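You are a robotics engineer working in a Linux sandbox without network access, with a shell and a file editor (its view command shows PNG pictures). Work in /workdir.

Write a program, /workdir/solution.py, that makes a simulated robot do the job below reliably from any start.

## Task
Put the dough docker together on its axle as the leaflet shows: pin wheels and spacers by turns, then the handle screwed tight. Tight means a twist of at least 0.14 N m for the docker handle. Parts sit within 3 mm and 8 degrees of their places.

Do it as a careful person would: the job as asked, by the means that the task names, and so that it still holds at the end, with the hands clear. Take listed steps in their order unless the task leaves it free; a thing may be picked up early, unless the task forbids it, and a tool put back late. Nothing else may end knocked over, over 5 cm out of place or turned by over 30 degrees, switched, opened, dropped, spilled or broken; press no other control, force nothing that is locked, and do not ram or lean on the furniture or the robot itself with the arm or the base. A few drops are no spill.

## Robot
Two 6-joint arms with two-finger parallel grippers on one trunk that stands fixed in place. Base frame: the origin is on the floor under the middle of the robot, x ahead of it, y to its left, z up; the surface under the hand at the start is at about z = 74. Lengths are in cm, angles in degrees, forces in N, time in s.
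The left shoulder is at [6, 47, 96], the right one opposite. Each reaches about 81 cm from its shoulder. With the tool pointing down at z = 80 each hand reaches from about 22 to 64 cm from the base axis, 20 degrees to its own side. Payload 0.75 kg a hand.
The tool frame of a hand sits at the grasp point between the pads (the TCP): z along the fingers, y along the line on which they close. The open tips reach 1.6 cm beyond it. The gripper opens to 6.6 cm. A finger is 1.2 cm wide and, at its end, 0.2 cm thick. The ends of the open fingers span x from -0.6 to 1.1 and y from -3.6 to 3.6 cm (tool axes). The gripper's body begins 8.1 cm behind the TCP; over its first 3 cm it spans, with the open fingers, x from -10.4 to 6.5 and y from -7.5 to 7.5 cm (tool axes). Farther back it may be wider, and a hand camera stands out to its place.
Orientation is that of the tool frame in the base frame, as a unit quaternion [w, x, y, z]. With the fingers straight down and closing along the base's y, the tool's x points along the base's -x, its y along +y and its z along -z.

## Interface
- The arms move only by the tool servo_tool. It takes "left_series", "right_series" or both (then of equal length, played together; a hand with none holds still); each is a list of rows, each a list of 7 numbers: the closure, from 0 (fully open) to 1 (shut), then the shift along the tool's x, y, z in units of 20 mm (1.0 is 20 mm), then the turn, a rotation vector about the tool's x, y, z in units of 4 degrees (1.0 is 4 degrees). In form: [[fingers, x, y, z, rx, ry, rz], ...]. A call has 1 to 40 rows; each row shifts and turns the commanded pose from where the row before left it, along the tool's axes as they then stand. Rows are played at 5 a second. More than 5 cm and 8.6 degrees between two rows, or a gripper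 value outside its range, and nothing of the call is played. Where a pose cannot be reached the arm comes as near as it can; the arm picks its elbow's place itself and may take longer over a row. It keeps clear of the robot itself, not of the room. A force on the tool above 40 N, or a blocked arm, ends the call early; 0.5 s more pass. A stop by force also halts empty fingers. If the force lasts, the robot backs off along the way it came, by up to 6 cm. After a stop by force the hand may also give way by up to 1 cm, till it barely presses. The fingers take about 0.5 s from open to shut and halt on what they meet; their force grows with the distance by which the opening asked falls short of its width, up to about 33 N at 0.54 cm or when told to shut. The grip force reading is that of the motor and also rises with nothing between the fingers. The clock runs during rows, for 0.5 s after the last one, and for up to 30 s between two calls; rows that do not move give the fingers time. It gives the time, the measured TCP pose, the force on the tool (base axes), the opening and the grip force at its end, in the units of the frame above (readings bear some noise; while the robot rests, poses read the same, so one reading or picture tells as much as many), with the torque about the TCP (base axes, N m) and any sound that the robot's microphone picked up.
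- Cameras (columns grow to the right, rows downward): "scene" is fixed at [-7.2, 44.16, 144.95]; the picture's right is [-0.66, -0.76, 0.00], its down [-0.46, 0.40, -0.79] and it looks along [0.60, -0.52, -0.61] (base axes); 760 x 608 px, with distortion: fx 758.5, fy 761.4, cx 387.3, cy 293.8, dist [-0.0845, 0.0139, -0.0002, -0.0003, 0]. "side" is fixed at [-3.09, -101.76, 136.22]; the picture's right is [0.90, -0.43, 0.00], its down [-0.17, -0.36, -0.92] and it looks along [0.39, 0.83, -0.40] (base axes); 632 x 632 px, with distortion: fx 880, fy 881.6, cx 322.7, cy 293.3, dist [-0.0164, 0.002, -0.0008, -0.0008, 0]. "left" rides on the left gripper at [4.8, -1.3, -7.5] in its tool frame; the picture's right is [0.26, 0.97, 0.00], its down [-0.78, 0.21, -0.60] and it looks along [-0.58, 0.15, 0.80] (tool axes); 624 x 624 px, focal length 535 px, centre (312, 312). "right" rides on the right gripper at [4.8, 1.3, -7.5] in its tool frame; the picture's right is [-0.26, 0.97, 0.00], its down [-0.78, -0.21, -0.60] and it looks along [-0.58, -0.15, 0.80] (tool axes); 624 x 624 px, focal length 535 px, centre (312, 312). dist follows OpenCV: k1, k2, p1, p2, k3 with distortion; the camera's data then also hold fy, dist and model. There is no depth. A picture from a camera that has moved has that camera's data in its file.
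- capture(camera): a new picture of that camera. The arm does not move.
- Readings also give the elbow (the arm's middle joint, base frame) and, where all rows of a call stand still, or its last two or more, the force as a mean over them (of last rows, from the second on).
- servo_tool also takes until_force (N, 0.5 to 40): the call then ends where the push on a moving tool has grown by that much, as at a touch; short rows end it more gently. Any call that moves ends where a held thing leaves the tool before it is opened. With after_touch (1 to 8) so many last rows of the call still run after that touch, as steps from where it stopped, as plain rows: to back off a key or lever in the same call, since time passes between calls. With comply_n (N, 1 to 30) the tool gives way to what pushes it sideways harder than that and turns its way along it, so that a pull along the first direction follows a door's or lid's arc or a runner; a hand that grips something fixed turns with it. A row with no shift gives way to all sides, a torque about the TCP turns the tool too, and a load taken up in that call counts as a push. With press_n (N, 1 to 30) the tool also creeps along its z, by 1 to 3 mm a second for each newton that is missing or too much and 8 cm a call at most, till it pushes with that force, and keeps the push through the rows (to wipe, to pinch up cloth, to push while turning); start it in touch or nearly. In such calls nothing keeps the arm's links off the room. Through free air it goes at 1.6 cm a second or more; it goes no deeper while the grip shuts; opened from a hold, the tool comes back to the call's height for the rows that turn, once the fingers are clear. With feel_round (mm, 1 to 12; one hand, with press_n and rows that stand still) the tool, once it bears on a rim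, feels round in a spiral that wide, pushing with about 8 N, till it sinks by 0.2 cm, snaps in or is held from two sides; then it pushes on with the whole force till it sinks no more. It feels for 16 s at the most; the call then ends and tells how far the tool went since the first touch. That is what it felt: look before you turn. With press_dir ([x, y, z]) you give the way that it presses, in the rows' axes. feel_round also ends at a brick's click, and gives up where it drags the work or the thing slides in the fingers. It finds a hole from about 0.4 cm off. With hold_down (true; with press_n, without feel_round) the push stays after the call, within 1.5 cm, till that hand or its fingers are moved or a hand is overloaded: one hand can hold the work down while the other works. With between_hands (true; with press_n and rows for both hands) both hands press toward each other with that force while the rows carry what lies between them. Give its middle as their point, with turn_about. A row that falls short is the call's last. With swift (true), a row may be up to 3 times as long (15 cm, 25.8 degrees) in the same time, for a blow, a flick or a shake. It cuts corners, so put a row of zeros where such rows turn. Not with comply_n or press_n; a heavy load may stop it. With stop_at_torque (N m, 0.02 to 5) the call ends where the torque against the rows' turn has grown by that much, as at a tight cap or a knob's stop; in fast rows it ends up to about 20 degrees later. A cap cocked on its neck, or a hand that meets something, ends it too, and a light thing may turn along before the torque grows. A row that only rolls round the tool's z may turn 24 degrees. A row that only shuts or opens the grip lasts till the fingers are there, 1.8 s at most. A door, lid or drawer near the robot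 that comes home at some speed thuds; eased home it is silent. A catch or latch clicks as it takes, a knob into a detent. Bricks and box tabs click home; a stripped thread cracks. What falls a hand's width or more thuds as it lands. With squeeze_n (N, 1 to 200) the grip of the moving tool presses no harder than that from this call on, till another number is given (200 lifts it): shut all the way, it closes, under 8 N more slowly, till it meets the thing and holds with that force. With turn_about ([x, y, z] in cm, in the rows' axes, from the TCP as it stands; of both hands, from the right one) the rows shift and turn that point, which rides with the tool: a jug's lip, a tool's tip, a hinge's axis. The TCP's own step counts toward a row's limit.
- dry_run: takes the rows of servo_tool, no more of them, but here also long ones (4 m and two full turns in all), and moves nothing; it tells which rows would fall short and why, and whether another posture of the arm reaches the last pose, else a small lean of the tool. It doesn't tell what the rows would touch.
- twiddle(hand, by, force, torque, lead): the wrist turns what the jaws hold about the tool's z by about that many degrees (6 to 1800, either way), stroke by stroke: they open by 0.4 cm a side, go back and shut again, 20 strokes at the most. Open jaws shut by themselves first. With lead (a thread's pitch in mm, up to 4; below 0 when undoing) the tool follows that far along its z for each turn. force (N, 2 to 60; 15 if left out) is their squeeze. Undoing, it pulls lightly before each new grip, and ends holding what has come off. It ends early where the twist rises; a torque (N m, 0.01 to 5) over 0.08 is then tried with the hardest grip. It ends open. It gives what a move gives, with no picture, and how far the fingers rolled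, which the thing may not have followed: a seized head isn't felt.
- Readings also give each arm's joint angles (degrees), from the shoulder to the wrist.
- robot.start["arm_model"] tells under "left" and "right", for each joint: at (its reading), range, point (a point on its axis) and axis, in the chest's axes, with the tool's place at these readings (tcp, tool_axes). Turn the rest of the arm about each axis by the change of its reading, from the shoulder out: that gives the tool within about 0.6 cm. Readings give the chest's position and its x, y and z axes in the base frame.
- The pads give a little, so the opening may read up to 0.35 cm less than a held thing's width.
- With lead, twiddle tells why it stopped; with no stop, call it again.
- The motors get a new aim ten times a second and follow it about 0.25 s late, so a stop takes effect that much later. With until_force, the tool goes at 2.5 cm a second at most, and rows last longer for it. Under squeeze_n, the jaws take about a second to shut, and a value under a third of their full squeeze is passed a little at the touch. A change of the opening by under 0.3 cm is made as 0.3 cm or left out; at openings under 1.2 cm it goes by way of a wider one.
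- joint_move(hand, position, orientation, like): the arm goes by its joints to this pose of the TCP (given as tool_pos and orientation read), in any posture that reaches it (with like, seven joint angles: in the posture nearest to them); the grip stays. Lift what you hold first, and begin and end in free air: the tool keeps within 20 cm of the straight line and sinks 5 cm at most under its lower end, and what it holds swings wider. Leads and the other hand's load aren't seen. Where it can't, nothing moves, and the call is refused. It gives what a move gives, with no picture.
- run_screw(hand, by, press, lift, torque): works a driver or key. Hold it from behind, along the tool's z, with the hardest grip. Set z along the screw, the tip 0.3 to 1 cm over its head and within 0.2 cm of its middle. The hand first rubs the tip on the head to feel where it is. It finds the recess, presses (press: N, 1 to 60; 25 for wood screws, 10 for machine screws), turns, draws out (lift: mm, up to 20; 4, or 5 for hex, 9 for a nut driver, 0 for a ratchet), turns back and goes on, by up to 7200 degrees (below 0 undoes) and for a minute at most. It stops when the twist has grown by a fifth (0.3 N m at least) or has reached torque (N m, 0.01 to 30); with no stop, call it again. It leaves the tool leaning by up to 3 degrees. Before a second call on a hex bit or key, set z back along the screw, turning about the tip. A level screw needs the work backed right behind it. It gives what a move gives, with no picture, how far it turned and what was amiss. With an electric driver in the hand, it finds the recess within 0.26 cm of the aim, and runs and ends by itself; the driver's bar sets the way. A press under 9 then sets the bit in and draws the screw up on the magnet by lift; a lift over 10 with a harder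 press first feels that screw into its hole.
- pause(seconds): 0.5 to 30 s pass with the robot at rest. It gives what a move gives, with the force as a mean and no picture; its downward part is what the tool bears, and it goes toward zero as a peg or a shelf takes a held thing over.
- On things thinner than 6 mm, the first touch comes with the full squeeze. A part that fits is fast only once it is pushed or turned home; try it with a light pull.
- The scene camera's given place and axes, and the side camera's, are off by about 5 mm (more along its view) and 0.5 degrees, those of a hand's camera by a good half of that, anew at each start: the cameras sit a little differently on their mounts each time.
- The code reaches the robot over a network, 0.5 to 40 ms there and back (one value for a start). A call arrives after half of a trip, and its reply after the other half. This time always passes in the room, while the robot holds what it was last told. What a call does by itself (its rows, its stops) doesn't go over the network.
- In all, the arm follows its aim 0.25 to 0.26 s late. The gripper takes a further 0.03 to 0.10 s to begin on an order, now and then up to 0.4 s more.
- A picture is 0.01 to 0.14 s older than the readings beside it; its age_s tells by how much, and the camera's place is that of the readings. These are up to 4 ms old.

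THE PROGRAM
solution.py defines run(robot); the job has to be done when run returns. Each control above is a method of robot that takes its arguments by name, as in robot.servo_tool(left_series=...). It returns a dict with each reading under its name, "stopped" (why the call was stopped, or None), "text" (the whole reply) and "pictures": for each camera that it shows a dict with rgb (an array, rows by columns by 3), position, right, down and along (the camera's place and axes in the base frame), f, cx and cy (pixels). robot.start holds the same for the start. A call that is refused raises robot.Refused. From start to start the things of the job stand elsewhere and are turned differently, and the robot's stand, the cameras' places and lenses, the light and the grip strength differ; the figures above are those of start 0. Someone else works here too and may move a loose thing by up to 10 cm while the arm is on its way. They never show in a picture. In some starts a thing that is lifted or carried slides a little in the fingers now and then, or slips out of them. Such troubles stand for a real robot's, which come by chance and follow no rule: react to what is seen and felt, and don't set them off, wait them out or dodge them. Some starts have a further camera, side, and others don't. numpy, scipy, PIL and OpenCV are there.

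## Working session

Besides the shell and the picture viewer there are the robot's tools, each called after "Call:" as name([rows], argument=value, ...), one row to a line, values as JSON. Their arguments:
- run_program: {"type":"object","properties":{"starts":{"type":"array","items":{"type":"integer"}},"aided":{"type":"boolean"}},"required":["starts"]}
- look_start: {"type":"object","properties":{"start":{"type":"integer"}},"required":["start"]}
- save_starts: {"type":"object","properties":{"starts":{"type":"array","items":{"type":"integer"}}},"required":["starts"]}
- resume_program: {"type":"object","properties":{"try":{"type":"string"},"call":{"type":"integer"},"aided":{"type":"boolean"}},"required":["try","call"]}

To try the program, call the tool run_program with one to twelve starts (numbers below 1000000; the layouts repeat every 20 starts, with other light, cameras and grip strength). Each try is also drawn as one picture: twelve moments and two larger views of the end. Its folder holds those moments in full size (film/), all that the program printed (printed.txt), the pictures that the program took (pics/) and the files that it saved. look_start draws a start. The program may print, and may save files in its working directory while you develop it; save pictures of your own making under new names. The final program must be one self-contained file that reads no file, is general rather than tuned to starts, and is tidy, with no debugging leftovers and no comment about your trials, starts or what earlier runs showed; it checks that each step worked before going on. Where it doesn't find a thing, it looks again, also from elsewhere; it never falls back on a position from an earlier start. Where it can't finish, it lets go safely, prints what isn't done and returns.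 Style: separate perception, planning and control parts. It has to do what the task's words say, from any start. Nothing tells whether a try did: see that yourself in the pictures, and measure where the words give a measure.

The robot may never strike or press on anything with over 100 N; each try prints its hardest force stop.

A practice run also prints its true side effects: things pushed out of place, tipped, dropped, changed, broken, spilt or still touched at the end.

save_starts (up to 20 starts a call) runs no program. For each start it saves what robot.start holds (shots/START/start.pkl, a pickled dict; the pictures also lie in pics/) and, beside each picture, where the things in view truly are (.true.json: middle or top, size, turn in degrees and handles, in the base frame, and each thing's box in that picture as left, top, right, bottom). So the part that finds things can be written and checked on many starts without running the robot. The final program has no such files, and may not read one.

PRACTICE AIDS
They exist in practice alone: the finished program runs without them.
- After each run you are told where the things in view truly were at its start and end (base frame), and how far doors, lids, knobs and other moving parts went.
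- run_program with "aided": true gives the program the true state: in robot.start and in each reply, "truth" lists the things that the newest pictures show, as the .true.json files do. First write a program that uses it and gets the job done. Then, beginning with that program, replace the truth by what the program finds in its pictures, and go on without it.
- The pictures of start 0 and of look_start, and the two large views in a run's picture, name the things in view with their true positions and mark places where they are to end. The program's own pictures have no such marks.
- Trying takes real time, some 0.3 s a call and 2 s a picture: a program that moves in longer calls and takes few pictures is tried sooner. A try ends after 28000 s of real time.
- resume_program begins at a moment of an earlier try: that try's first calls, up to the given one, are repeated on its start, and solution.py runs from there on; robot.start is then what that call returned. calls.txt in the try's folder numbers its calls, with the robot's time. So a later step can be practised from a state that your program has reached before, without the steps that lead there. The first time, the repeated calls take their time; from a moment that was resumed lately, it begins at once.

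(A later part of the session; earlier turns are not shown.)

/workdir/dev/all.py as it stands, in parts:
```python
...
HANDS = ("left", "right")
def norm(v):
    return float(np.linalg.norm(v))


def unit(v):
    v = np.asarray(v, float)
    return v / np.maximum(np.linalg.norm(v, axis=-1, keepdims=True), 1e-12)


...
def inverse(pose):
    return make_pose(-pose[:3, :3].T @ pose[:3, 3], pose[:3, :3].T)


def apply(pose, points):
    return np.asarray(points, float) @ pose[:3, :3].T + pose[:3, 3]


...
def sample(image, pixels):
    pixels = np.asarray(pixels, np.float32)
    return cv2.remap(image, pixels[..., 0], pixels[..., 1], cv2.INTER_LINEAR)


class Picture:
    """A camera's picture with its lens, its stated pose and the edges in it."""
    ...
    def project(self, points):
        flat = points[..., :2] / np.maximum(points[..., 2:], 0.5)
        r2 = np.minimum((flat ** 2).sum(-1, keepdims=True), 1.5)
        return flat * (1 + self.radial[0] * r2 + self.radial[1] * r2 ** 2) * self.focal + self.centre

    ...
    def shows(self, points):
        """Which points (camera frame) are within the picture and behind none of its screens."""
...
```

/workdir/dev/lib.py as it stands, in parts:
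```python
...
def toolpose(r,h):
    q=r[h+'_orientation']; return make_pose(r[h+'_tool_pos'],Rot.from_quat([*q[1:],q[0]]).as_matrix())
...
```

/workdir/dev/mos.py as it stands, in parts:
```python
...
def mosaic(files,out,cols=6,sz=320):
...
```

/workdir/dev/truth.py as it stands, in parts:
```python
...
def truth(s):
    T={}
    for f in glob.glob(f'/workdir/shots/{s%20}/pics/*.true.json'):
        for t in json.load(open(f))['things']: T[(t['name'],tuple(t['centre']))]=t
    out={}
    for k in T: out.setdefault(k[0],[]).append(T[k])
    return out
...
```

```bash
cd /workdir && cat src/a_geometry.py src/b_shapes.py src/c_outline.py
```

```text
"""Assembles the dough docker: five pin wheels and four spacers by turns, then the handle.

The file has five parts: geometry, perception (outline fitting and a filter that learns the arms'
errors), planning (grasp choice and paths), control (arm and gripper motion) and the job itself.
Lengths are in cm and angles in degrees; poses are 4 x 4 matrices.
"""
import itertools
from dataclasses import dataclass

import cv2
import numpy as np
from scipy import ndimage
from scipy.spatial import ConvexHull

# ======================================================================================
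# Geometry
# ======================================================================================

UP = np.array([0.0, 0.0, 1.0])
DEG = np.pi / 180
HANDS = ("left", "right")


def norm(v):
    return float(np.linalg.norm(v))


def unit(v):
    v = np.asarray(v, float)
    return v / np.maximum(np.linalg.norm(v, axis=-1, keepdims=True), 1e-12)


def wrap(angle, period=360.0):
    return (angle + period / 2) % period - period / 2


def rotation(vector):
    return cv2.Rodrigues(np.asarray(vector, float) * DEG)[0]


def rotation_vector(matrix):
    matrix = matrix[:3, :3]
    skew = (matrix - matrix.T)[[2, 0, 1], [1, 2, 0]] / 2
    if np.trace(matrix) > 0:
        return unit(skew) * np.arctan2(norm(skew), (np.trace(matrix) - 1) / 2) / DEG
    return cv2.Rodrigues(np.ascontiguousarray(matrix))[0].ravel() / DEG


def nearest_rotation(matrix):
    u, _, vt = np.linalg.svd(matrix)
    return u @ vt


def turn_between(a, b):
    """The shortest rotation vector that takes direction a to direction b."""
    axis = np.cross(a, b)
    return unit(axis) * np.arctan2(norm(axis), np.dot(a, b)) / DEG


def make_pose(position=(0, 0, 0), axes=np.eye(3)):
    pose = np.eye(4)
    pose[:3, :3], pose[:3, 3] = axes, position
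    return pose


def upright(position, yaw=0.0):
    return make_pose(position, rotation(UP * yaw))


def inverse(pose):
    return make_pose(-pose[:3, :3].T @ pose[:3, 3], pose[:3, :3].T)


def apply(pose, points):
    return np.asarray(points, float) @ pose[:3, :3].T + pose[:3, 3]


def nudged(pose, shift=(0, 0, 0), turn=(0, 0, 0)):
    """The pose shifted, and turned about its own origin, along the axes of its parent frame."""
    return make_pose(pose[:3, 3] + shift, rotation(turn) @ pose[:3, :3])


def difference(a, b):
    """The shift and turn (six numbers) that nudge pose b to pose a."""
    return np.r_[a[:3, 3] - b[:3, 3], rotation_vector(a[:3, :3] @ b[:3, :3].T)]


def bearing(vector):
    return float(np.arctan2(vector[1], vector[0]) / DEG)


def lean(pose):
    return norm(turn_between(pose[:3, 2], UP))


def jacobian(function, size, step=1e-3):
    base = function(np.zeros(size))
    return base, np.array([function(d) - base for d in np.eye(size) * step]).T / step


class Chain:
    """Forward and inverse kinematics of one arm, in the terms of its own readings."""

    def __init__(self, model, chest):
        self.used = [i for i, axis in enumerate(model["axis"]) if norm(axis) > 0.5]
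        self.zero = np.array(model["at"])[self.used]
        self.limits = np.array(model["range"])[self.used]
        self.points = apply(chest, model["point"])[self.used]
        self.axes = unit(np.array(model["axis"])[self.used] @ chest[:3, :3].T)
        self.tool = chest @ make_pose(model["tcp"], nearest_rotation(np.array(model["tool_axes"]).T))
        self.shoulder = self.points[1]

    def frames(self, joints):
        """The tool's pose, and a point on each joint's axis with the axis' direction."""
        axes, origin = np.eye(3), np.zeros(3)
        points, directions = [], []
        for point, axis, angle in zip(self.points, self.axes, joints - self.zero):
            points.append(axes @ point + origin)
            directions.append(axes @ axis)
            axes = axes @ rotation(axis * angle)
            origin = points[-1] - axes @ point
        return make_pose(origin, axes) @ self.tool, np.array(points), np.array(directions)

    def forward(self, joints):
        return self.frames(joints)[0]

    def solve(self, pose, seed):
        """Joint angles near the seed that reach the pose, or None."""
        joints = np.array(seed, float)
        for _ in range(40):
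            tool, points, directions = self.frames(joints)
            error = difference(pose, tool)
            if np.abs(error).max() < 1e-3:
                return joints
            slope = np.vstack([np.cross(directions, tool[:3, 3] - points).T * DEG, directions.T])
            step = np.linalg.solve(slope.T @ slope + 1e-6 * np.eye(6), slope.T @ error)
            joints += step * min(1.0, 20 / np.abs(step).max())
        return None


# ======================================================================================
# Perception: shapes
# ======================================================================================


class Solid:
    """A convex body, given by points on its surface."""

    def __init__(self, points):
        hull = ConvexHull(points)
        self.points = hull.points[hull.vertices]
        self.planes = np.unique(hull.equations.round(5), axis=0)

    def silhouette(self, eye):
        """The closed line round the body as seen from the eye, running clockwise in a picture."""
        rays = self.points - eye
        along = unit(unit(rays).mean(axis=0))
        right = unit(np.cross(np.eye(3)[np.argmin(np.abs(along))], along))
        flat = rays @ np.c_[right, np.cross(along, right)] / np.maximum(rays @ along, 0.1)[:, None]
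        order = cv2.convexHull((1000 * flat).astype(np.float32), returnPoints=False).ravel()
        return self.points[np.r_[order, order[0]]]

    def hides(self, points, eye, margin):
        """Which of the points lie in or behind the body, grown by the margin."""
        at_point = points @ self.planes[:, :3].T + self.planes[:, 3] - margin
        at_eye = self.planes[:, :3] @ eye + self.planes[:, 3] - margin
        crossing = at_point / (at_point - at_eye + 1e-12)
        enter = np.where(at_point > 0, np.where(at_eye > 0, 2.0, crossing), 0.0).max(axis=1)
        leave = np.where((at_point <= 0) & (at_eye > 0), crossing, 1.0).min(axis=1)
        return enter < leave


@dataclass
class Shape:
    """Convex bodies whose silhouettes show in a picture, and further sharp lines on them."""
    solids: list
    creases: tuple = ()


def ring(radius, z, count=48):
    angles = np.linspace(0, 2 * np.pi, count + 1)
    return np.c_[radius * np.cos(angles), radius * np.sin(angles), np.full(count + 1, z)]


def lathed(profile, count=48):
    return np.vstack([ring(radius, z, count)[1:] for radius, z in profile])


def rectangle(half_x, half_y, z):
    return np.array([[1, 1, 1], [-1, 1, 1], [-1, -1, 1], [1, -1, 1], [1, 1, 1]]) * [half_x, half_y, z]


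def block(half_x, half_y, low, high):
    return np.vstack([rectangle(half_x, half_y, low), rectangle(half_x, half_y, high)])


def rounded_block(half, low, high, radius):
    ball = lathed([(np.cos(a), np.sin(a)) for a in np.linspace(-np.pi / 2, np.pi / 2, 9)], 16)
    corners = block(half - radius, half - radius, low + radius, high - radius)
    return (corners[:, None] + radius * ball).reshape(-1, 3)


def wheel_shape(hub=1.6, face=1.55, bore=0.54, root=0.35, end=0.18):
    pin = lathed([(root, hub - 0.05), (end, 2.72), (end - 0.07, 2.8)], 12) @ rotation([0, 90, 0]).T
    pins = [Solid(pin @ rotation(UP * yaw).T) for yaw in range(0, 360, 30)]
    body = Solid(lathed([(face, -0.7), (hub, -0.65), (hub, 0.65), (face, 0.7)]))
    return Shape([body] + pins, (ring(hub, 0.65), ring(bore, 0.7)))


def spacer_shape(face=1.15, bore=0.56):
    body = Solid(lathed([(face, -0.5), (1.2, -0.45), (1.2, 0.45), (face, 0.5)]))
    return Shape([body], (ring(1.2, 0.45), ring(bore, 0.5)))


def handle_shape(low=-2.2, radius=0.45, nut=1.2):
    wood = Solid(rounded_block(1.3, low, 3.8, radius))
    return Shape([wood, Solid(lathed([(nut, -3.8), (nut, low)]))])


def axle_shape(length=12.2):
    """The axle, with its origin at the middle of the tip."""
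    rod = Solid(lathed([(0.4, -length), (0.4, -1.3), (0.385, -0.2), (0.31, 0.0)], 32))
    collar = Solid(lathed([(1.2, -length - 0.4), (1.2, -length)]))
    grip = Solid(rounded_block(1.3, -length - 3.3, -length - 0.4, 0.45))
    return Shape([rod, collar, grip], (ring(0.31, 0.0), ring(0.4, -1.35), ring(1.2, -length)))


def finger_corners(side, width, back):
    """A finger's cross-section so far behind its end, in the tool's axes: two inner, two outer corners."""
    inner, outer = width / 2 + 0.096 * back, width / 2 + 0.231 + 0.416 * back
    return np.array([[0.255 + sign * (0.493 + spread * back), side * y, 1.6 - back]
                     for y, spread in ((inner, 0.351), (outer, 0.208)) for sign in (1, -1)])


def fingers_shape(width):
    return Shape([Solid(np.vstack([finger_corners(side, width, back) for back in (0, 7.5)])) for side in (-1, 1)])


def finger_edges(width):
    """The edges of the fingers that stand out against the background in the hand's own camera."""
    lines = []
    for side in (-1, 1):
        end, root = finger_corners(side, width, 0), finger_corners(side, width, 3.5)
        lines += [np.array(line) for line in (end[:2], (end[1], root[1]), (end[2], root[2]))]
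    return Shape([], tuple(lines))


# ======================================================================================
# Perception: fitting shapes to the edges in a picture
# ======================================================================================


def sample(image, pixels):
    pixels = np.asarray(pixels, np.float32)
    return cv2.remap(image, pixels[..., 0], pixels[..., 1], cv2.INTER_LINEAR)


class Picture:
    """A camera's picture with its lens, its stated pose and the edges in it."""

    def __init__(self, data):
        self.rgb = np.asarray(data["rgb"], np.float32)
        self.size = np.array(self.rgb.shape[1::-1])
        self.stated = make_pose(data["position"], nearest_rotation(np.c_[data["right"], data["down"], data["along"]]))
        self.focal = np.array([data["f"], data.get("fy", data["f"])])
        self.centre = np.array([data["cx"], data["cy"]]) - 0.5
        self.radial = np.array(data.get("dist", (0, 0)), float)[:2]
        self.screens = []   # (shape, pose in the camera's frame) of what stands in front of all else
        self.smooth = cv2.GaussianBlur(self.rgb, (0, 0), 0.9)
        gx = cv2.Sobel(self.smooth, cv2.CV_32F, 1, 0, scale=1 / 8)
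        gy = cv2.Sobel(self.smooth, cv2.CV_32F, 0, 1, scale=1 / 8)
        self.tensor = np.dstack([(gx * gx).mean(2), (gx * gy).mean(2), (gy * gy).mean(2)])
        xx, xy, yy = self.tensor.transpose(2, 0, 1)
        self.grain = float(np.sqrt(np.median(xx + yy))) + 0.3
        around = cv2.GaussianBlur(xx + yy, (0, 0), 2.0)
        self.directions = np.dstack([xx - yy, 2 * xy]) / (0.6 * (xx + yy + around) + 4 * self.grain ** 2)[..., None]

    def project(self, points):
        flat = points[..., :2] / np.maximum(points[..., 2:], 0.5)
        r2 = np.minimum((flat ** 2).sum(-1, keepdims=True), 1.5)
        return flat * (1 + self.radial[0] * r2 + self.radial[1] * r2 ** 2) * self.focal + self.centre

    def contains(self, pixels, border=3):
        return ((pixels >= border) & (pixels <= self.size - 1 - border)).all(axis=-1)

    def shows(self, points):
        """Which points (camera frame) are within the picture and behind none of its screens."""
        seen = self.contains(self.project(points)) & (points[:, 2] > 1)
        for shape, pose in self.screens:
            back = inverse(pose)
            for solid in shape.solids:
                seen[seen] = ~solid.hides(apply(back, points[seen]), back[:3, 3], 0.06)
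        return seen


class Outline:
    """Points along the lines of a shape that a picture would show at a pose in the camera's frame."""

    def __init__(self, picture, shape, pose, count=500):
        self.picture = picture
        eye = inverse(pose)[:3, 3]
        lines = [solid.silhouette(eye) for solid in shape.solids] + list(shape.creases)
        starts = np.vstack([line[:-1] for line in lines])
        steps = np.vstack([np.diff(line, axis=0) for line in lines])
        line_of = np.concatenate([np.full(len(line) - 1, i) for i, line in enumerate(lines)])
        lengths = np.linalg.norm(unit(starts + steps - eye) - unit(starts - eye), axis=1) * picture.focal[0] + 1e-9
        ends = np.cumsum(lengths)
        marks = np.arange(0.5, ends[-1], max(2.0, ends[-1] / count))
        piece = np.searchsorted(ends, marks)
        points = starts[piece] + steps[piece] * (1 - (ends[piece] - marks) / lengths[piece])[:, None]
        seen = np.ones(len(points), bool)
        for solid in shape.solids:
            seen[seen] = ~solid.hides(points[seen], eye, -0.015)
        own = seen.sum()
        seen[seen] = picture.shows(apply(pose, points[seen]))
        self.share = seen.sum() / max(own, 1)
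        self.points, self.tangents = points[seen], unit(steps[piece][seen])
        self.line = line_of[piece][seen]
        self.outer = self.line < len(shape.solids)

    def pixels(self, pose):
        """Where the points fall, and the lines' normals there (outward on silhouettes)."""
        at = self.picture.project(apply(pose, self.points))
        along = unit(self.picture.project(apply(pose, self.points + 0.01 * self.tangents)) - at)
        return at, np.c_[along[:, 1], -along[:, 0]]

    def agreement(self, pose, shifts=np.zeros((1, 2))):
        """For each shift in the picture and each point, how well an edge there runs along the line."""
        at, normals = self.pixels(pose)
        doubled = np.c_[normals[:, 0] ** 2 - normals[:, 1] ** 2, 2 * normals[:, 0] * normals[:, 1]]
        found = sample(self.picture.directions, at + shifts[:, None])
        return np.einsum("spk,pk->sp", found, doubled.astype(np.float32))

    def edges(self, pose, reach):
        """The likeliest edge on each point's normal: its place, the normal and a weight."""
        at, normals = self.pixels(pose)
        offsets = np.arange(-reach - 0.5, reach + 0.6, 0.5)
        xx, xy, yy = sample(self.picture.tensor, at[:, None] + normals[:, None] * offsets[:, None]).transpose(2, 0, 1)
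        nx, ny = normals[:, :1], normals[:, 1:]
        across = np.maximum(xx * nx * nx + 2 * xy * nx * ny + yy * ny * ny, 1e-6)
        strength = ndimage.gaussian_filter1d(np.sqrt(across), 0.8, axis=1)
        quality = (across / (xx + yy + 1e-6)) ** 3 * strength / (strength + 5 * self.picture.grain)
        peaks = (strength[:, 1:-1] > strength[:, :-2]) & (strength[:, 1:-1] >= strength[:, 2:])
        merit = peaks * (quality * np.exp(-(offsets / reach) ** 2))[:, 1:-1]
        rows, best = np.arange(len(at)), merit.argmax(axis=1) + 1
        before, peak, after = (strength[rows, best + k] for k in (-1, 0, 1))
        fine = np.clip(0.25 * (after - before) / np.maximum(2 * peak - before - after, 1e-6), -0.25, 0.25)
        return at + normals * (offsets[best] + fine)[:, None], normals, quality[rows, best] * (merit.max(axis=1) > 0)


@dataclass
class Fit:
    """A shape's pose in the camera's frame. The edges alone ask that root @ nudge + rest be zero."""
    pose: np.ndarray
    score: float = 0.0
    share: float = 0.0
    root: np.ndarray = None
    rest: np.ndarray = None


def slide(picture, shape, pose, reach):
    """The best place for a shape within so many pixels of a pose, with its turn kept."""
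    outline = Outline(picture, shape, pose, 250)
    if len(outline.points) < 12:
        return Fit(pose)
    span = np.arange(-int(reach / 2), int(reach / 2) + 1) * 2.0
    shifts = np.stack(np.meshgrid(span, span), -1).reshape(-1, 2)
    scores = outline.agreement(pose, shifts).mean(axis=1)
    depth = apply(pose, outline.points)[:, 2].mean()
    shift = np.r_[shifts[scores.argmax()] / picture.focal * depth, 0]
    return Fit(nudged(pose, shift), float(scores.max()), outline.share)


def refine(picture, shape, pose, expected, spread, reaches=(9, 6, 4, 2.5, 2)):
    """Draws a shape's outline onto the nearest edges; the pose is held to the expected one by its covariance."""
    stiffness = np.zeros((7, 7))
    stiffness[:6, :6], stiffness[6, 6] = np.linalg.inv(spread), 1 / 0.3 ** 2
    for reach in reaches:
        outline = Outline(picture, shape, pose)
        if len(outline.points) < 20:
            return Fit(pose)
        edges, normals, quality = outline.edges(pose, reach)
        swell = 0.0     # silhouettes may seem some tenths of a pixel too fat or too thin
        for _ in range(4):
            def gaps(d):
                return ((picture.project(apply(nudged(pose, d[:3], d[3:]), outline.points)) - edges) * normals).sum(1)
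            gap, slope = jacobian(gaps, 6)
            slope = np.c_[slope, outline.outer]
            weight = quality / (1 + ((gap + swell * outline.outer) / (0.3 * reach)) ** 2) ** 2 / (0.5 * reach) ** 2
            hessian, gradient = slope.T @ (slope * weight[:, None]), slope.T @ (weight * gap)
            step = -np.linalg.solve(hessian + stiffness, gradient + stiffness @ np.r_[difference(pose, expected), 0])
            pose, swell = nudged(pose, step[:3], step[3:6]), step[6]
    gradient += hessian[:, :6] @ step[:6]
    coupling = hessian[:6, 6] / (hessian[6, 6] + stiffness[6, 6])
    root = np.linalg.cholesky(hessian[:6, :6] - np.outer(coupling, hessian[6, :6]) + 1e-6 * np.eye(6)).T
    rest = np.linalg.solve(root.T, gradient[:6] - coupling * gradient[6])
    return Fit(pose, float(outline.agreement(pose).mean()), outline.share, root, rest)


def spread_of(shift, turn):
    return np.diag(np.r_[np.ones(3) * shift, np.ones(3) * turn] ** 2)


def locate(picture, shape, guesses, reach, spread, tries=3):
    """The best fit of a shape from among several guessed poses."""
    rough = sorted(((slide(picture, shape, guess, reach), guess) for guess in guesses), key=lambda r: -r[0].score)
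    return max((refine(picture, shape, fit.pose, guess, spread) for fit, guess in rough[:tries]),
               key=lambda fit: fit.score)
```

```bash
cd /workdir && cat dev/lib.py dev/base.py dev/truth.py dev/mos.py
```

```text
import glob,pickle,sys,time
sys.path.insert(0,'/workdir/dev')
exec(compile(''.join(open(f).read() for f in sorted(glob.glob('/workdir/src/*.py'))),'/workdir/dev/all.py','exec'))
open('/workdir/dev/all.py','w').write(''.join(open(f).read() for f in sorted(glob.glob('/workdir/src/*.py'))))
from truth import truth
from mos import mosaic
np.set_printoptions(precision=2,suppress=True,linewidth=220)
from scipy.spatial.transform import Rotation as Rot
def toolpose(r,h):
    q=r[h+'_orientation']; return make_pose(r[h+'_tool_pos'],Rot.from_quat([*q[1:],q[0]]).as_matrix())
def draw(pic,items,k=2,crop=True,pad=25):
    im=cv2.resize(pic.rgb.astype(np.uint8),None,fx=k,fy=k,interpolation=cv2.INTER_CUBIC); P=[]
    for sh,pose in items:
        o=Outline(pic,sh,pose)
        if len(o.points)==0: continue
        at,n=o.pixels(pose); a=o.agreement(pose)[0]; P.append(at)
        for p,s,nn in zip(at,a,n):
            q=((p+.5)*k-.5); cv2.circle(im,tuple(np.round(q*16).astype(int)),14,(0,255,0) if s>.4 else (0,0,255),-1,cv2.LINE_AA,4)
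    if crop and P:
        P=np.vstack(P); c=(P.min(0)+P.max(0))/2; r=(P.max(0)-P.min(0)).max()/2+pad; lo=np.maximum(c-r,0)*k; hi=(c+r)*k
        im=im[int(lo[1]):int(hi[1]),int(lo[0]):int(hi[0])]
    return np.ascontiguousarray(im)
def nominal(h):
    s=-1 if h=='left' else 1
    return make_pose([4.8,1.3*s,-7.5],nearest_rotation(np.array([[-.256*s,-.7753,-.5774],[.9667,-.205*s,-.153*s],[0,-.5974,.802]])))
def mount_of(start,h):
    N=inverse(nominal(h))
    return inverse(locate(Picture(start['pictures'][h]),finger_edges(start[h+'_width']),[nudged(N,[0,0,dz]) for dz in np.arange(-.9,.91,.1)],50,spread_of(.3,.3)).pose)
import numpy as np, pickle, time
from scipy.spatial.transform import Rotation as Rot
DOWN=np.diag([-1.,1,-1])
def quat2R(q): return Rot.from_quat([q[1],q[2],q[3],q[0]]).as_matrix()
def Rz(a): return Rot.from_euler('z',a,degrees=True).as_matrix()
def Ry(a): return Rot.from_euler('y',a,degrees=True).as_matrix()
def Rx(a): return Rot.from_euler('x',a,degrees=True).as_matrix()
def rv(R): return Rot.from_matrix(R).as_rotvec(degrees=True)
np.set_printoptions(precision=2,suppress=True,linewidth=200)
class Bot:
    def __init__(s,robot):
        s.r=robot; s.last=robot.start; s.log=[]; s.moves=[]
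        s.cmd={h:s.pose(h) for h in('left','right')}; s.grip={'left':0.,'right':0.}
    def pose(s,h): return np.array(s.last[h+'_tool_pos'],float),quat2R(s.last[h+'_orientation'])
    def rows(s,h,p,R,n):
        p0,R0=s.cmd[h]; w=rv(R0.T@R)/n; out=[]; Rc=R0.copy()
        for i in range(n):
            out.append([s.grip[h],*(Rc.T@(np.array(p)-p0)/n/2),*(w/4)]); Rc=Rc@Rot.from_rotvec(w,degrees=True).as_matrix()
        return [[float(x) for x in r] for r in out]
    def go(s,step=3.,still=0,kw={},**t):
        n=1
        for h,(p,R) in t.items():
            p0,R0=s.cmd[h]; n=max(n,int(np.ceil(np.linalg.norm(np.array(p)-p0)/step)),int(np.ceil(np.linalg.norm(rv(R0.T@R))/7)))
        a={h+'_series':s.rows(h,p,R,n)+[[s.grip[h],0,0,0,0,0,0]]*still for h,(p,R) in t.items()}
        s.last=s.r.servo_tool(**a,**kw)
        for h,(p,R) in t.items(): s.cmd[h]=(np.array(p,float),R)
        s.moves.append((dict(s.cmd),{k:v for k,v in s.last.items() if k not in('pictures','text')}))
        return s.last
    def show(s,h,tag=''):
        p,R=s.pose(h); L=s.last
        print(tag,h,'t',L['time'],'cmd',s.cmd[h][0],'err',p-s.cmd[h][0],'rot',rv(R@s.cmd[h][1].T),'F',L[h+'_force'],'T',L[h+'_ft_torque'],'w',L[h+'_width'],L[h+'_grasp_force'],L['stopped'] or '')
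    def snap(s,c,tag=''):
        r=s.r.capture(camera=c); s.log.append(dict(tag=tag,cam=c,reply=r,last={k:v for k,v in s.last.items() if k!='pictures'})); return r
    def save(s): pickle.dump(dict(log=s.log,moves=s.moves,start=s.r.start),open('log.pkl','wb'))
class Kin:
    def __init__(s,m,chest):
        ix=[i for i,a in enumerate(m['axis']) if np.linalg.norm(a)>.5]; s.ix=ix
        s.q0=np.array(m['at'])[ix]; s.pt=np.array(m['point'])[ix]+chest; s.ax=np.array(m['axis'])[ix]; s.ax/=np.linalg.norm(s.ax,axis=1)[:,None]
        s.tcp=np.array(m['tcp'])+chest; u,_,v=np.linalg.svd(np.array(m['tool_axes']).T); s.R0=u@v; s.rng=np.array(m['range'])[ix]
    def fk(s,q,jac=False):
        R=np.eye(3); t=np.zeros(3); A=[];P=[]
        Rs=Rot.from_rotvec(s.ax*(q-s.q0)[:,None],degrees=True).as_matrix()
        for i in range(6):
            A.append(R@s.ax[i]); P.append(R@s.pt[i]+t)
            t=t+R@(s.pt[i]-Rs[i]@s.pt[i]); R=R@Rs[i]
        p=R@s.tcp+t
        if not jac: return p,R@s.R0
        A=np.array(A);P=np.array(P)
        return p,R@s.R0,np.vstack([np.cross(A,p-P).T*np.pi/180,A.T])
    def ik(s,p,R,q):
        q=np.array(q,float)
        for i in range(40):
            p1,R1,J=s.fk(q,True); e=np.r_[p-p1,rv(R@R1.T)]
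            if np.abs(e).max()<1e-4: break
            d=np.linalg.solve(J.T@J+1e-6*np.eye(6),J.T@e); q+=d*min(1,15/np.abs(d).max())
        return q
def tilted(h,p,th,turn=0):
    sh=np.array([6,47 if h=='left' else -47]); d=np.array(p[:2])-sh
    return Rz(np.degrees(np.arctan2(d[1],d[0]))+turn)@Ry(-th)@DOWN
import json,glob,pickle,numpy as np
def truth(s):
    T={}
    for f in glob.glob(f'/workdir/shots/{s%20}/pics/*.true.json'):
        for t in json.load(open(f))['things']: T[(t['name'],tuple(t['centre']))]=t
    out={}
    for k in T: out.setdefault(k[0],[]).append(T[k])
    return out
if __name__=='__main__':
  np.set_printoptions(precision=0,suppress=True,linewidth=200)
  for s in range(20):
    T=truth(s); L=np.array([6,47]); R=np.array([6,-47])
    d=lambda n,S: np.array([np.linalg.norm(np.array(t['centre'][:2])-S) for t in T[n]]).round().astype(int)
    print(s,'axle L',d('docker axle',L),'R',d('docker axle',R),'| wheels L',d('pin wheel',L),'R',d('pin wheel',R),'| spacers R',d('spacer',R),'handle R',d('docker handle',R))
import sys,glob
from PIL import Image,ImageDraw
def mosaic(files,out,cols=6,sz=320):
    rows=(len(files)+cols-1)//cols
    W=Image.new('RGB',(cols*sz,rows*sz))
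    for i,f in enumerate(files):
        im=Image.open(f) if isinstance(f,str) else Image.fromarray(f)
        im=im.convert('RGB'); k=sz/max(im.size); im=im.resize((int(im.size[0]*k),int(im.size[1]*k)),Image.LANCZOS)
        ImageDraw.Draw(im).text((3,3),f.split('/')[-1] if isinstance(f,str) else str(i),fill=(0,255,0))
        W.paste(im,((i%cols)*sz,(i//cols)*sz))
    W.save(out)
if __name__=='__main__':
    mosaic(sys.argv[3:],'/workdir/dev/m.png',int(sys.argv[1]),int(sys.argv[2]))
```

View /workdir/start0/pics/000_scene.png

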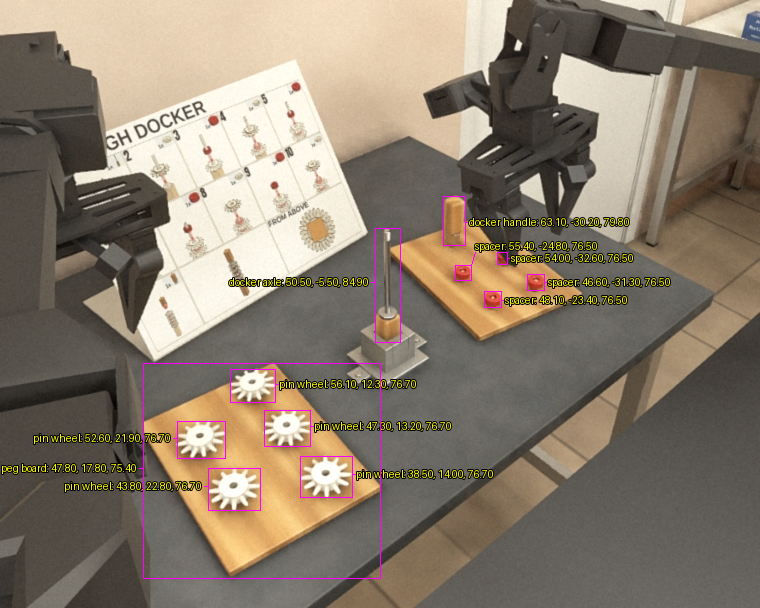

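```bash
cd /workdir && ls runs runs/005_start3 runs/005_start3/pics && cat dev/e4.py dev/g2.py dev/g3.py && python3 dev/truth.py && python3 -c "
import sys; sys.path.insert(0,'dev')
from truth import *
T=truth(3)
for k in T: print(k,T[k][0])
"
```

```text
runs:
002_start0
003_start1
003_start3
004_start3
004_start7
005_start3

runs/005_start3:
calls.txt
film
film.png
log.pkl
pics
printed.txt
solution.py

runs/005_start3/pics:
000_left.json
000_left.png
000_right.json
000_right.png
000_scene.json
000_scene.png
000_side.json
000_side.png
005_left.json
005_left.png
006_right.json
006_right.png
008_left.json
008_left.png
009_right.json
009_right.png
011_left.json
011_left.png
012_right.json
012_right.png
016_left.json
016_left.png
018_left.json
018_left.png
020_left.json
020_left.png
023_left.json
023_left.png
027_left.json
027_left.png
029_left.json
029_left.png
031_left.json
031_left.png
033_left.json
033_left.png
036_left.json
036_left.png
038_left.json
038_left.png
040_left.json
040_left.png
042_right.json
042_right.png
045_right.json
045_right.png
047_right.json
047_right.png
050_right.json
050_right.png
053_right.json
053_right.png
055_right.json
055_right.png
057_right.json
057_right.png
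060_right.json
060_right.png
062_right.json
062_right.png
064_right.json
064_right.png
066_right.json
066_right.png
069_right.json
069_right.png
071_right.json
071_right.png
073_right.json
073_right.png
074_left.json
074_left.png
075_scene.json
075_scene.png
076_side.json
076_side.png
def run(robot):
    b=Bot(robot); T=robot.start['truth']
    W=np.array([t['centre'] for t in T if t['name']=='pin wheel']); S=np.array([t['centre'] for t in T if t['name']=='spacer'])
    H=np.array([t['centre'] for t in T if t['name']=='docker handle'][0]); A=np.array([t['centre'] for t in T if t['name']=='docker axle'][0]); A[2]=95
    def view(h,p,th,back,up,tag,turn=0,snap=True):
        R=tilted(h,p,th,turn); b.go(**{h:(p-R[:,2]*back+[0,0,up],R)},still=1)
        if snap: b.snap(h,tag)
    b.go(right=([30,-28,104],DOWN),left=([30,20,104],DOWN))
    for g in(0,.15,.64,1,0):
        b.grip={'left':g,'right':g}; b.go(still=4,**b.cmd); b.show('left')
        if g: b.snap('left','fingers'); b.snap('right','fingers')
    w=W[np.argmin(np.linalg.norm(W[:,:2]-[6,47],axis=1))]
    for th,back,up in[(10,14,6),(30,8,3),(30,4,1),(42,4,1.5)]: view('left',w,th,back,up,'wheel')
    view('left',w,40,4,22,'',snap=False)
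    for th,back,up in[(10,12,2),(25,8,1),(40,6,1),(40,0,4.5),(40,4,-6),(40,5,4)]: view('left',A,th,back,up,'axle')
    view('left',A,50,14,0,'axle')
    s=S[np.argmax(np.linalg.norm(S[:,:2]-[6,-47],axis=1))]
    for th,back,up in[(10,14,6),(28,8,3),(28,4,1.5)]: view('right',s,th,back,up,'spacer')
    view('right',s,28,4,15,'',snap=False)
    for th,back,up,turn in[(25,10,5,0),(25,6,3,0),(25,6,3,-30),(0,8,0,0),(40,7,1,0),(25,10,15,0)]: view('right',H,th,back,up,'handle',turn)
    for th,back,up in[(10,12,2),(25,8,1),(28,0,4.5),(28,4,-6),(28,0,4.5)]: view('right',A,th,back,up,'axle')
    b.snap('left','axle'); b.snap('scene'); b.snap('side')
    b.save()
from lib import *
SH={'wheel':wheel_shape(),'spacer':spacer_shape(),'handle':handle_shape(),'axle':axle_shape()}
NM={'wheel':'pin wheel','spacer':'spacer','handle':'docker handle','axle':'docker axle'}
OBS={}
for run,s in(('003_start1',1),('003_start3',3),('005_start3',3)):
  L=pickle.load(open(f'/workdir/runs/{run}/log.pkl','rb')); T=truth(s); M={h:mount_of(L['start'],h) for h in HANDS}
  for i,e in enumerate(L['log']):
    h=e['cam']
    if h not in HANDS or (run[2]=='5' and i>27): continue
    pic=Picture(e['reply']['pictures'][h]); C=inverse(pic.stated@inverse(nominal(h))@M[h]); pic.screens=[(fingers_shape(e['last'][h+'_width']),inverse(M[h]))]
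    for kind in SH:
      for t in T[NM[kind]]:
        W=upright([*t['centre'][:2],95 if kind=='axle' else t['centre'][2]],t['yaw']); G=C@W
        if not pic.shows(G[None,:3,3])[0] or G[2,3]>38: continue
        fit=locate(pic,SH[kind],[nudged(G,G[:3,3]*k/G[2,3])@upright([0,0,0],y) for k in np.arange(-1,1.1,.5) for y in(-3,0,3)],40,spread_of(1,3),2)
        if fit.score>.6 and fit.share>.3: OBS.setdefault((s,h),dict(start={k:v for k,v in L['start'].items() if k!='pictures'},M=M[h],o=[]))['o'].append(dict(pic=(run,i),kind=kind,W=W,fit=vars(fit),stated=pic.stated,tool=toolpose(e['last'],h),q=e['last'][h+'_joint angles']))
pickle.dump(OBS,open('obs.pkl','wb'))
from lib import *
from scipy.optimize import least_squares
OBS=pickle.load(open('obs.pkl','rb'))
for (s,h),D in OBS.items():
  ch=Chain(D['start']['arm_model'][h],make_pose([0,0,96])); O=D['o']; pics=sorted({o['pic'] for o in O}); lm=sorted({tuple(o['W'][:3,3]) for o in O})
  for src in('tool','stated'):
   for extra in(0,1,2):
    Q={o['pic']:ch.solve(o['tool'] if src=='tool' else o['stated']@inverse(nominal(h)),np.array(o['q'])[ch.used]) for o in O}
    Q={o['pic']:Q[o['pic']] if Q[o['pic']] is not None else np.array(o['q'])[ch.used] for o in O}
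    def cam(x,q):
        tool,P,A=ch.frames(q); g=np.einsum('ij,ij->i',np.cross((P[4]+tool[:3,3])/2-P,-UP),A)/50
        return nudged(make_pose(ch.shoulder),x[18:21],x[21:24])@make_pose(-ch.shoulder)@ch.forward(q+x[:6]+g*x[12:18])@nudged(D['M'],x[6:9],x[9:12])
    def res(x):
        C={p:inverse(cam(x,Q[p])) for p in pics}; X=x[24:].reshape(-1,4); out=[]
        for o in O:
            d=X[lm.index(tuple(o['W'][:3,3]))]; out.append(difference(C[o['pic']]@nudged(o['W'],d[:3],UP*d[3]),o['fit']['pose']))
        return np.array(out)
    Wt=[np.linalg.inv(np.linalg.cholesky(np.eye(6)*2+o['fit']['root']@spread_of(.03,.3)@o['fit']['root'].T)) for o in O]
    def f(x): return np.r_[np.concatenate([w@(o['fit']['root']@r+o['fit']['rest']) for w,o,r in zip(Wt,O,res(x))]),x[:6]/3,x[6:9]/.05,x[9:12]/.2,x[12:18]/(1 if extra else 1e-3),x[18:24]/(.5 if extra>1 else 1e-3),(x[24:].reshape(-1,4)/[.04,.04,.03,.5]).ravel()]
    x=np.zeros(24+4*len(lm))
    for it in range(3):
        r0,J=jacobian(lambda d:f(x+d),len(x),1e-4); w=np.ones(len(r0))
        for k in range(15):
            d=-np.linalg.lstsq(J*w[:,None],r0*w,rcond=None)[0]; e=(r0+J@d)[:6*len(O)].reshape(-1,6); w[:6*len(O)]=np.repeat(1/np.sqrt(1+(e**2).sum(1)/6),6)
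        x=x+d
    class r: pass
    r.x=x; r.cost=3*np.log(1+(e**2).sum(1)/6).sum(); R=res(x)
    ray=unit([o['fit']['pose'][:3,3] for o in O]); dep=(R[:,:3]*ray).sum(1); lat=np.linalg.norm(R[:,:3]-dep[:,None]*ray,axis=1)
    print(s,h,src,extra,len(O),'cost %.0f'%r.cost,'dq',r.x[:6],'m',r.x[6:9],r.x[13:17] if extra else '',r.x[18:24] if extra>1 else '','lat %.3f %.3f'%(np.median(lat),np.percentile(lat,90)))
  print({k:(round(float(np.median([d/norm(o['fit']['pose'][:3,3])*100 for d,o in zip(dep,O) if o['kind']==k])),2),np.median([abs(d[3:]) for d,o in zip(R,O) if o['kind']==k],0)) for k in {o['kind'] for o in O}})
0 axle L [69] R [61] | wheels L [46 53 61 45 53] R [69 73 78 79 83] | spacers R [48 44 54 50] handle R [60]
1 axle L [74] R [51] | wheels L [49 53 59 43 49] R [58 62 68 68 72] | spacers R [33 28 38 34] handle R [43]
2 axle L [65] R [47] | wheels L [46 47 50 37 40] R [59 66 73 69 75] | spacers R [30 26 36 33] handle R [42]
3 axle L [63] R [54] | wheels L [38 46 54 38 47] R [68 68 69 77 78] | spacers R [38 32 43 37] handle R [46]
4 axle L [59] R [58] | wheels L [42 46 52 36 43] R [63 68 73 74 78] | spacers R [44 38 49 44] handle R [54]
5 axle L [76] R [44] | wheels L [58 64 70 54 61] R [50 53 57 60 63] | spacers R [24 21 31 28] handle R [37]
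6 axle L [66] R [57] | wheels L [49 53 58 43 48] R [60 66 73 70 76] | spacers R [36 31 42 38] handle R [48]
7 axle L [60] R [51] | wheels L [46 48 51 38 41] R [63 70 77 72 79] | spacers R [31 28 38 36] handle R [45]
8 axle L [71] R [47] | wheels L [48 55 63 48 56] R [57 57 58 66 66] | spacers R [34 27 38 32] handle R [41]
9 axle L [74] R [51] | wheels L [57 60 65 50 55] R [51 57 63 61 66] | spacers R [41 34 45 39] handle R [48]
10 axle L [76] R [44] | wheels L [58 61 65 51 55] R [50 56 64 60 66] | spacers R [26 29 34 36] handle R [43]
11 axle L [65] R [47] | wheels L [46 50 55 40 45] R [60 65 71 70 75] | spacers R [26 22 32 29] handle R [38]
12 axle L [83] R [45] | wheels L [55 61 68 52 59] R [52 54 58 61 64] | spacers R [26 27 33 35] handle R [42]
13 axle L [74] R [40] | wheels L [48 55 63 47 56] R [56 57 58 66 66] | spacers R [27 27 34 34] handle R [42]
14 axle L [78] R [48] | wheels L [59 64 71 55 61] R [51 56 61 62 66] | spacers R [35 31 42 38] handle R [48]
15 axle L [74] R [51] | wheels L [50 54 59 44 49] R [56 62 68 67 72] | spacers R [38 33 44 40] handle R [49]
16 axle L [56] R [55] | wheels L [39 46 54 39 47] R [67 67 69 76 77] | spacers R [38 35 45 42] handle R [51]
17 axle L [70] R [54] | wheels L [55 59 65 49 55] R [62 69 76 71 78] | spacers R [35 34 42 41] handle R [50]
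18 axle L [66] R [57] | wheels L [48 55 63 47 55] R [68 71 75 78 81] | spacers R [35 33 42 40] handle R [49]
19 axle L [67] R [50] | wheels L [52 57 63 47 53] R [61 66 73 71 76] | spacers R [28 28 36 35] handle R [44]
pin wheel {'name': 'pin wheel', 'centre': [28.7, 16.7, 76.7], 'size': [5.6, 5.6, 1.4], 'yaw': -111.0, 'tilt': 0, 'foot_top_z': [76.0, 77.4]}
spacer {'name': 'spacer', 'centre': [33.5, -21.0, 76.5], 'size': [2.4, 2.4, 1.0], 'yaw': -12.0, 'tilt': 0, 'foot_top_z': [76.0, 77.0]}
docker handle {'name': 'docker handle', 'centre': [48.4, -28.2, 79.8], 'size': [2.6, 2.6, 7.6], 'yaw': -102.0, 'tilt': 0, 'foot_top_z': [76.0, 83.6]}
docker axle {'name': 'docker axle', 'centre': [40.5, -5.5, 84.9], 'size': [2.6, 2.6, 20.2], 'yaw': -90.0, 'tilt': 0, 'foot_top_z': [74.8, 95.0]}
peg board {'name': 'peg board', 'centre': [38.6, 17.8, 75.4], 'size': [19.0, 25.0, 2.8], 'yaw': -111.0, 'tilt': 0, 'foot_top_z': [74.0, 76.8], 'box': [0, 0, 375, 252]}
docker leaflet {'name': 'docker leaflet', 'centre': [71.5, -1.4, 87.3], 'size': [42.0, 19.3, 26.5], 'yaw': -75.0, 'tilt': 0, 'foot_top_z': [74.0, 100.5], 'box': [0, 266, 189, 624]}
```

```bash
cd /workdir && P=runs/005_start3/pics && python3 dev/mos.py 4 400 $P/018_left.png $P/023_left.png $P/031_left.png $P/033_left.png $P/036_left.png $P/047_right.png $P/053_right.png $P/057_right.png $P/069_right.png $P/071_right.png $P/074_left.png $P/076_side.png
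```

```text
(no output)
```

View /workdir/dev/m.png

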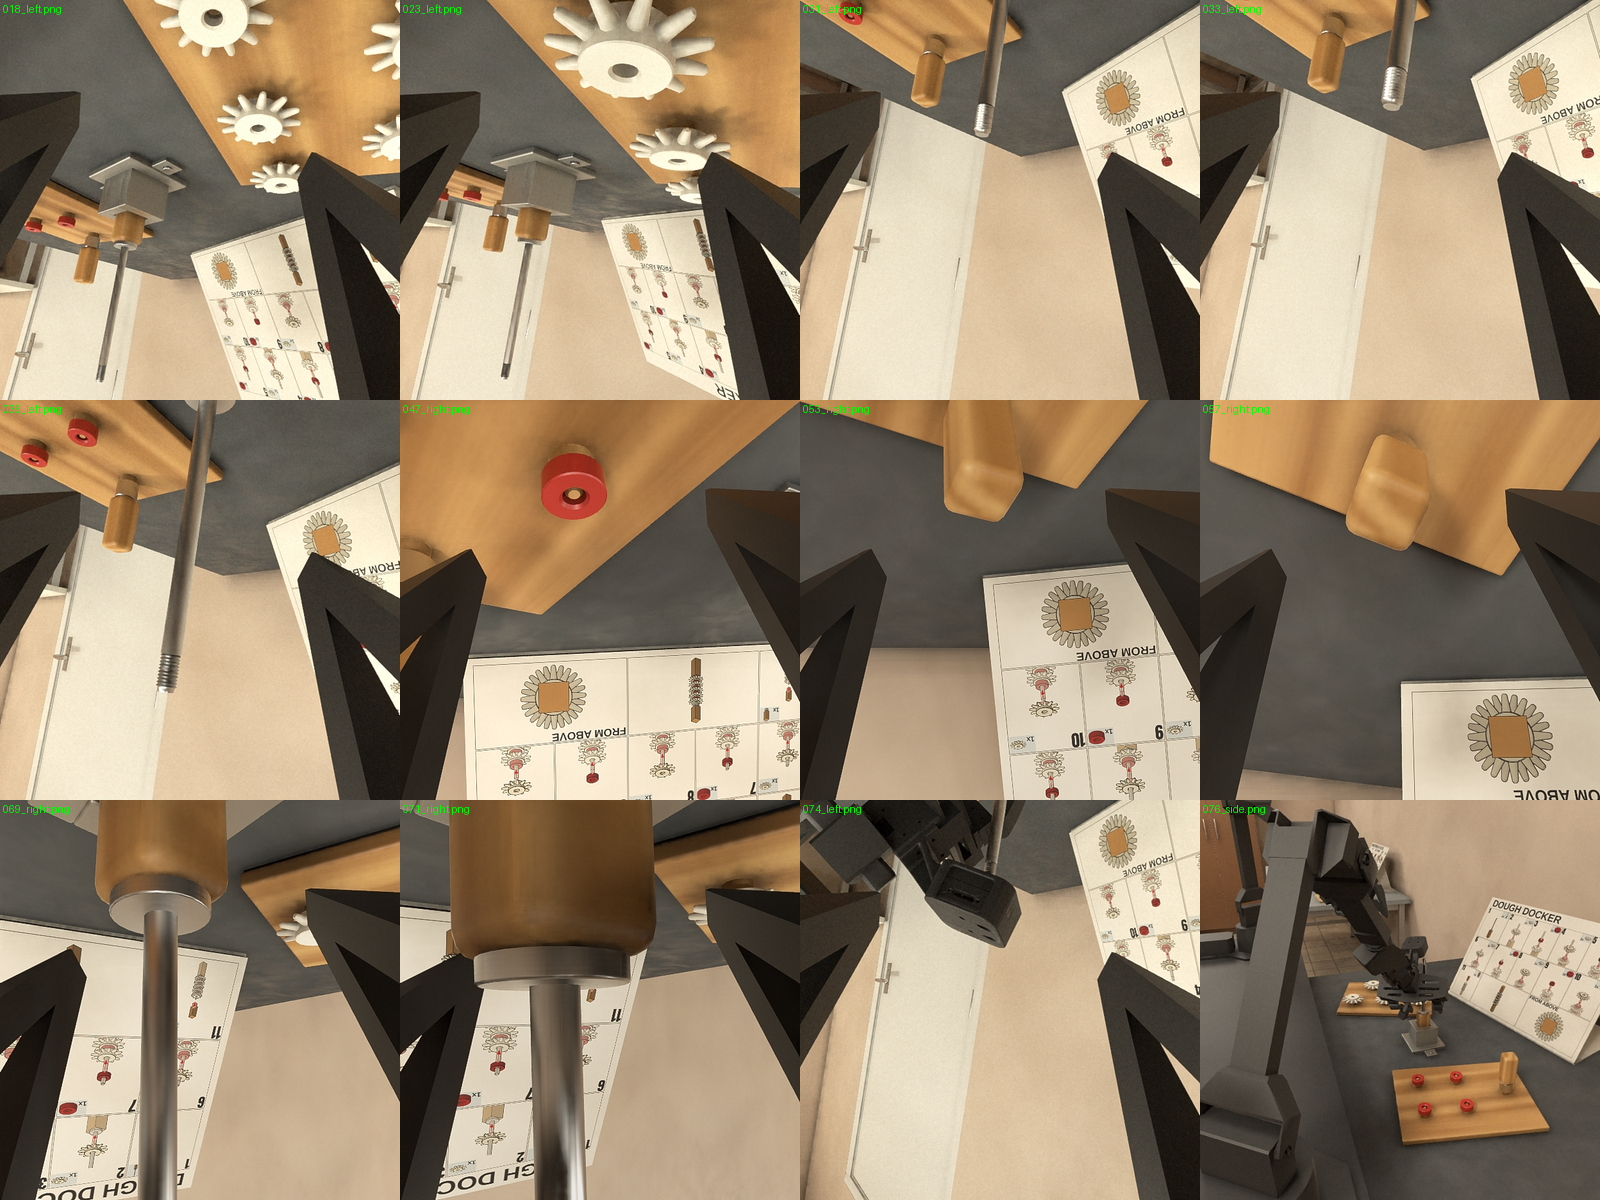

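```bash
cd /workdir/dev && cat > h1.py <<'E'
from lib import *
S=pickle.load(open('/workdir/shots/0/start.pkl','rb'))
print(S['arm_model']['right'])
print({k:v for k,v in S['pictures']['right'].items() if k!='rgb'})
ims=[]
for s in range(20):
    S=pickle.load(open(f'/workdir/shots/{s}/start.pkl','rb'))
    for c in('side','scene'):
        if c not in S['pictures']: continue
        pic=Picture(S['pictures'][c]); C=inverse(pic.stated)
        for h in HANDS:
            T=C@toolpose(S,h); eye=unit(inverse(T)[:3,3])
            if pic.shows(apply(T,[[0,0,0],[-12,0,-22],[8,0,-22]])).all(): ims.append((s,c,h,eye,norm(T[:3,3])))
for e in sorted(ims,key=lambda e:-abs(e[3][1]))[:5]: print(e)
for e in sorted(ims,key=lambda e:-abs(e[3][0]))[:5]: print(e)
E
python3 h1.py
```

```text
{'at': [62.49, 29.28, 0.0, 50.0, 0.02, 102.16, 62.04], 'range': [[-175.0, 175.0], [-104.0, 70.0], [0.0, 0.0], [2.0, 178.0], [-175.0, 175.0], [-105.0, 126.0], [-175.0, 175.0]], 'point': [[6.0, -47.0, -4.81], [6.0, -47.0, 0.0], [6.0, -47.0, 0.0], [15.18, -29.38, 23.26], [24.25, -11.95, 26.98], [28.79, -3.24, 28.84], [28.67, -3.47, 18.37]], 'axis': [[0.0, 0.0, 1.0], [-0.8869, 0.4619, 0.0], [0.0, 0.0, 0.0], [-0.8869, 0.4619, 0.0], [0.4538, 0.8715, 0.1861], [-0.887, 0.4618, 0.0003], [-0.0119, -0.0221, -0.9997]], 'slides': [False, False, False, False, False, False, False], 'tcp': [28.56, -3.68, 8.87], 'tool_axes': [[-0.9999, -0.0069, 0.0112], [-0.0072, 0.9997, -0.022], [-0.0111, -0.0221, -0.9997]]}
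{'position': array([ 23.83,  -2.3 , 112.39]), 'right': array([ 0.25,  0.97, -0.02]), 'down': array([ 0.78, -0.19,  0.59]), 'along': array([ 0.57, -0.16, -0.81]), 'f': 534.9, 'cx': 312.0, 'cy': 312.0, 'age_s': 0.083}
(9, 'side', 'right', array([ 0.2 ,  0.97, -0.1 ]), 79.87254910167823)
(19, 'side', 'left', array([ 0.22, -0.97, -0.12]), 112.44770606819866)
(13, 'side', 'left', array([ 0.26, -0.96, -0.1 ]), 108.65378778487198)
(8, 'side', 'right', array([ 0.16,  0.96, -0.24]), 127.84266189343835)
(8, 'side', 'left', array([ 0.16,  0.95, -0.26]), 93.02175068230008)
(12, 'side', 'left', array([ 0.83,  0.41, -0.37]), 108.56286105294019)
(19, 'scene', 'left', array([ 0.76,  0.2 , -0.62]), 68.75407551556494)
(12, 'side', 'right', array([ 0.73,  0.61, -0.32]), 123.75109332850356)
(13, 'scene', 'left', array([ 0.63,  0.36, -0.69]), 64.99116478414582)
(4, 'scene', 'left', array([ 0.6 ,  0.24, -0.76]), 103.0116983647974)
```

```bash
cd /workdir/dev && cat > h2.py <<'E'
from lib import *
out=[]
for s,c,h,plane in[(9,'side','right',0),(19,'side','left',0),(12,'side','left',1),(19,'scene','left',1)]:
    S=pickle.load(open(f'/workdir/shots/{s}/start.pkl','rb'))
    pic=Picture(S['pictures'][c]); T=inverse(pic.stated)@toolpose(S,h)
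    k=18; u,v=np.meshgrid(np.arange(-20*k,25*k)/k,np.arange(-38*k,7*k)/k)
    P=np.stack([u,0*u,v] if plane==0 else [0*u,u,v],-1)
    im=(255*(sample(pic.rgb,pic.project(apply(T,P)))/255)**.6).astype(np.uint8).copy()
    for a in range(-20,25,5):
        for b in range(-35,7,5):
            cv2.circle(im,((a+20)*k,(b+38)*k),2,(255,0,0),-1)
            if a==-20 or b==5: cv2.putText(im,f'{a},{b}',((a+20)*k+3,(b+38)*k),0,.45,(0,0,255))
    out.append(im)
mosaic(out,'m.png',2,810)
E
python3 h2.py
```

```text
(no output)
```

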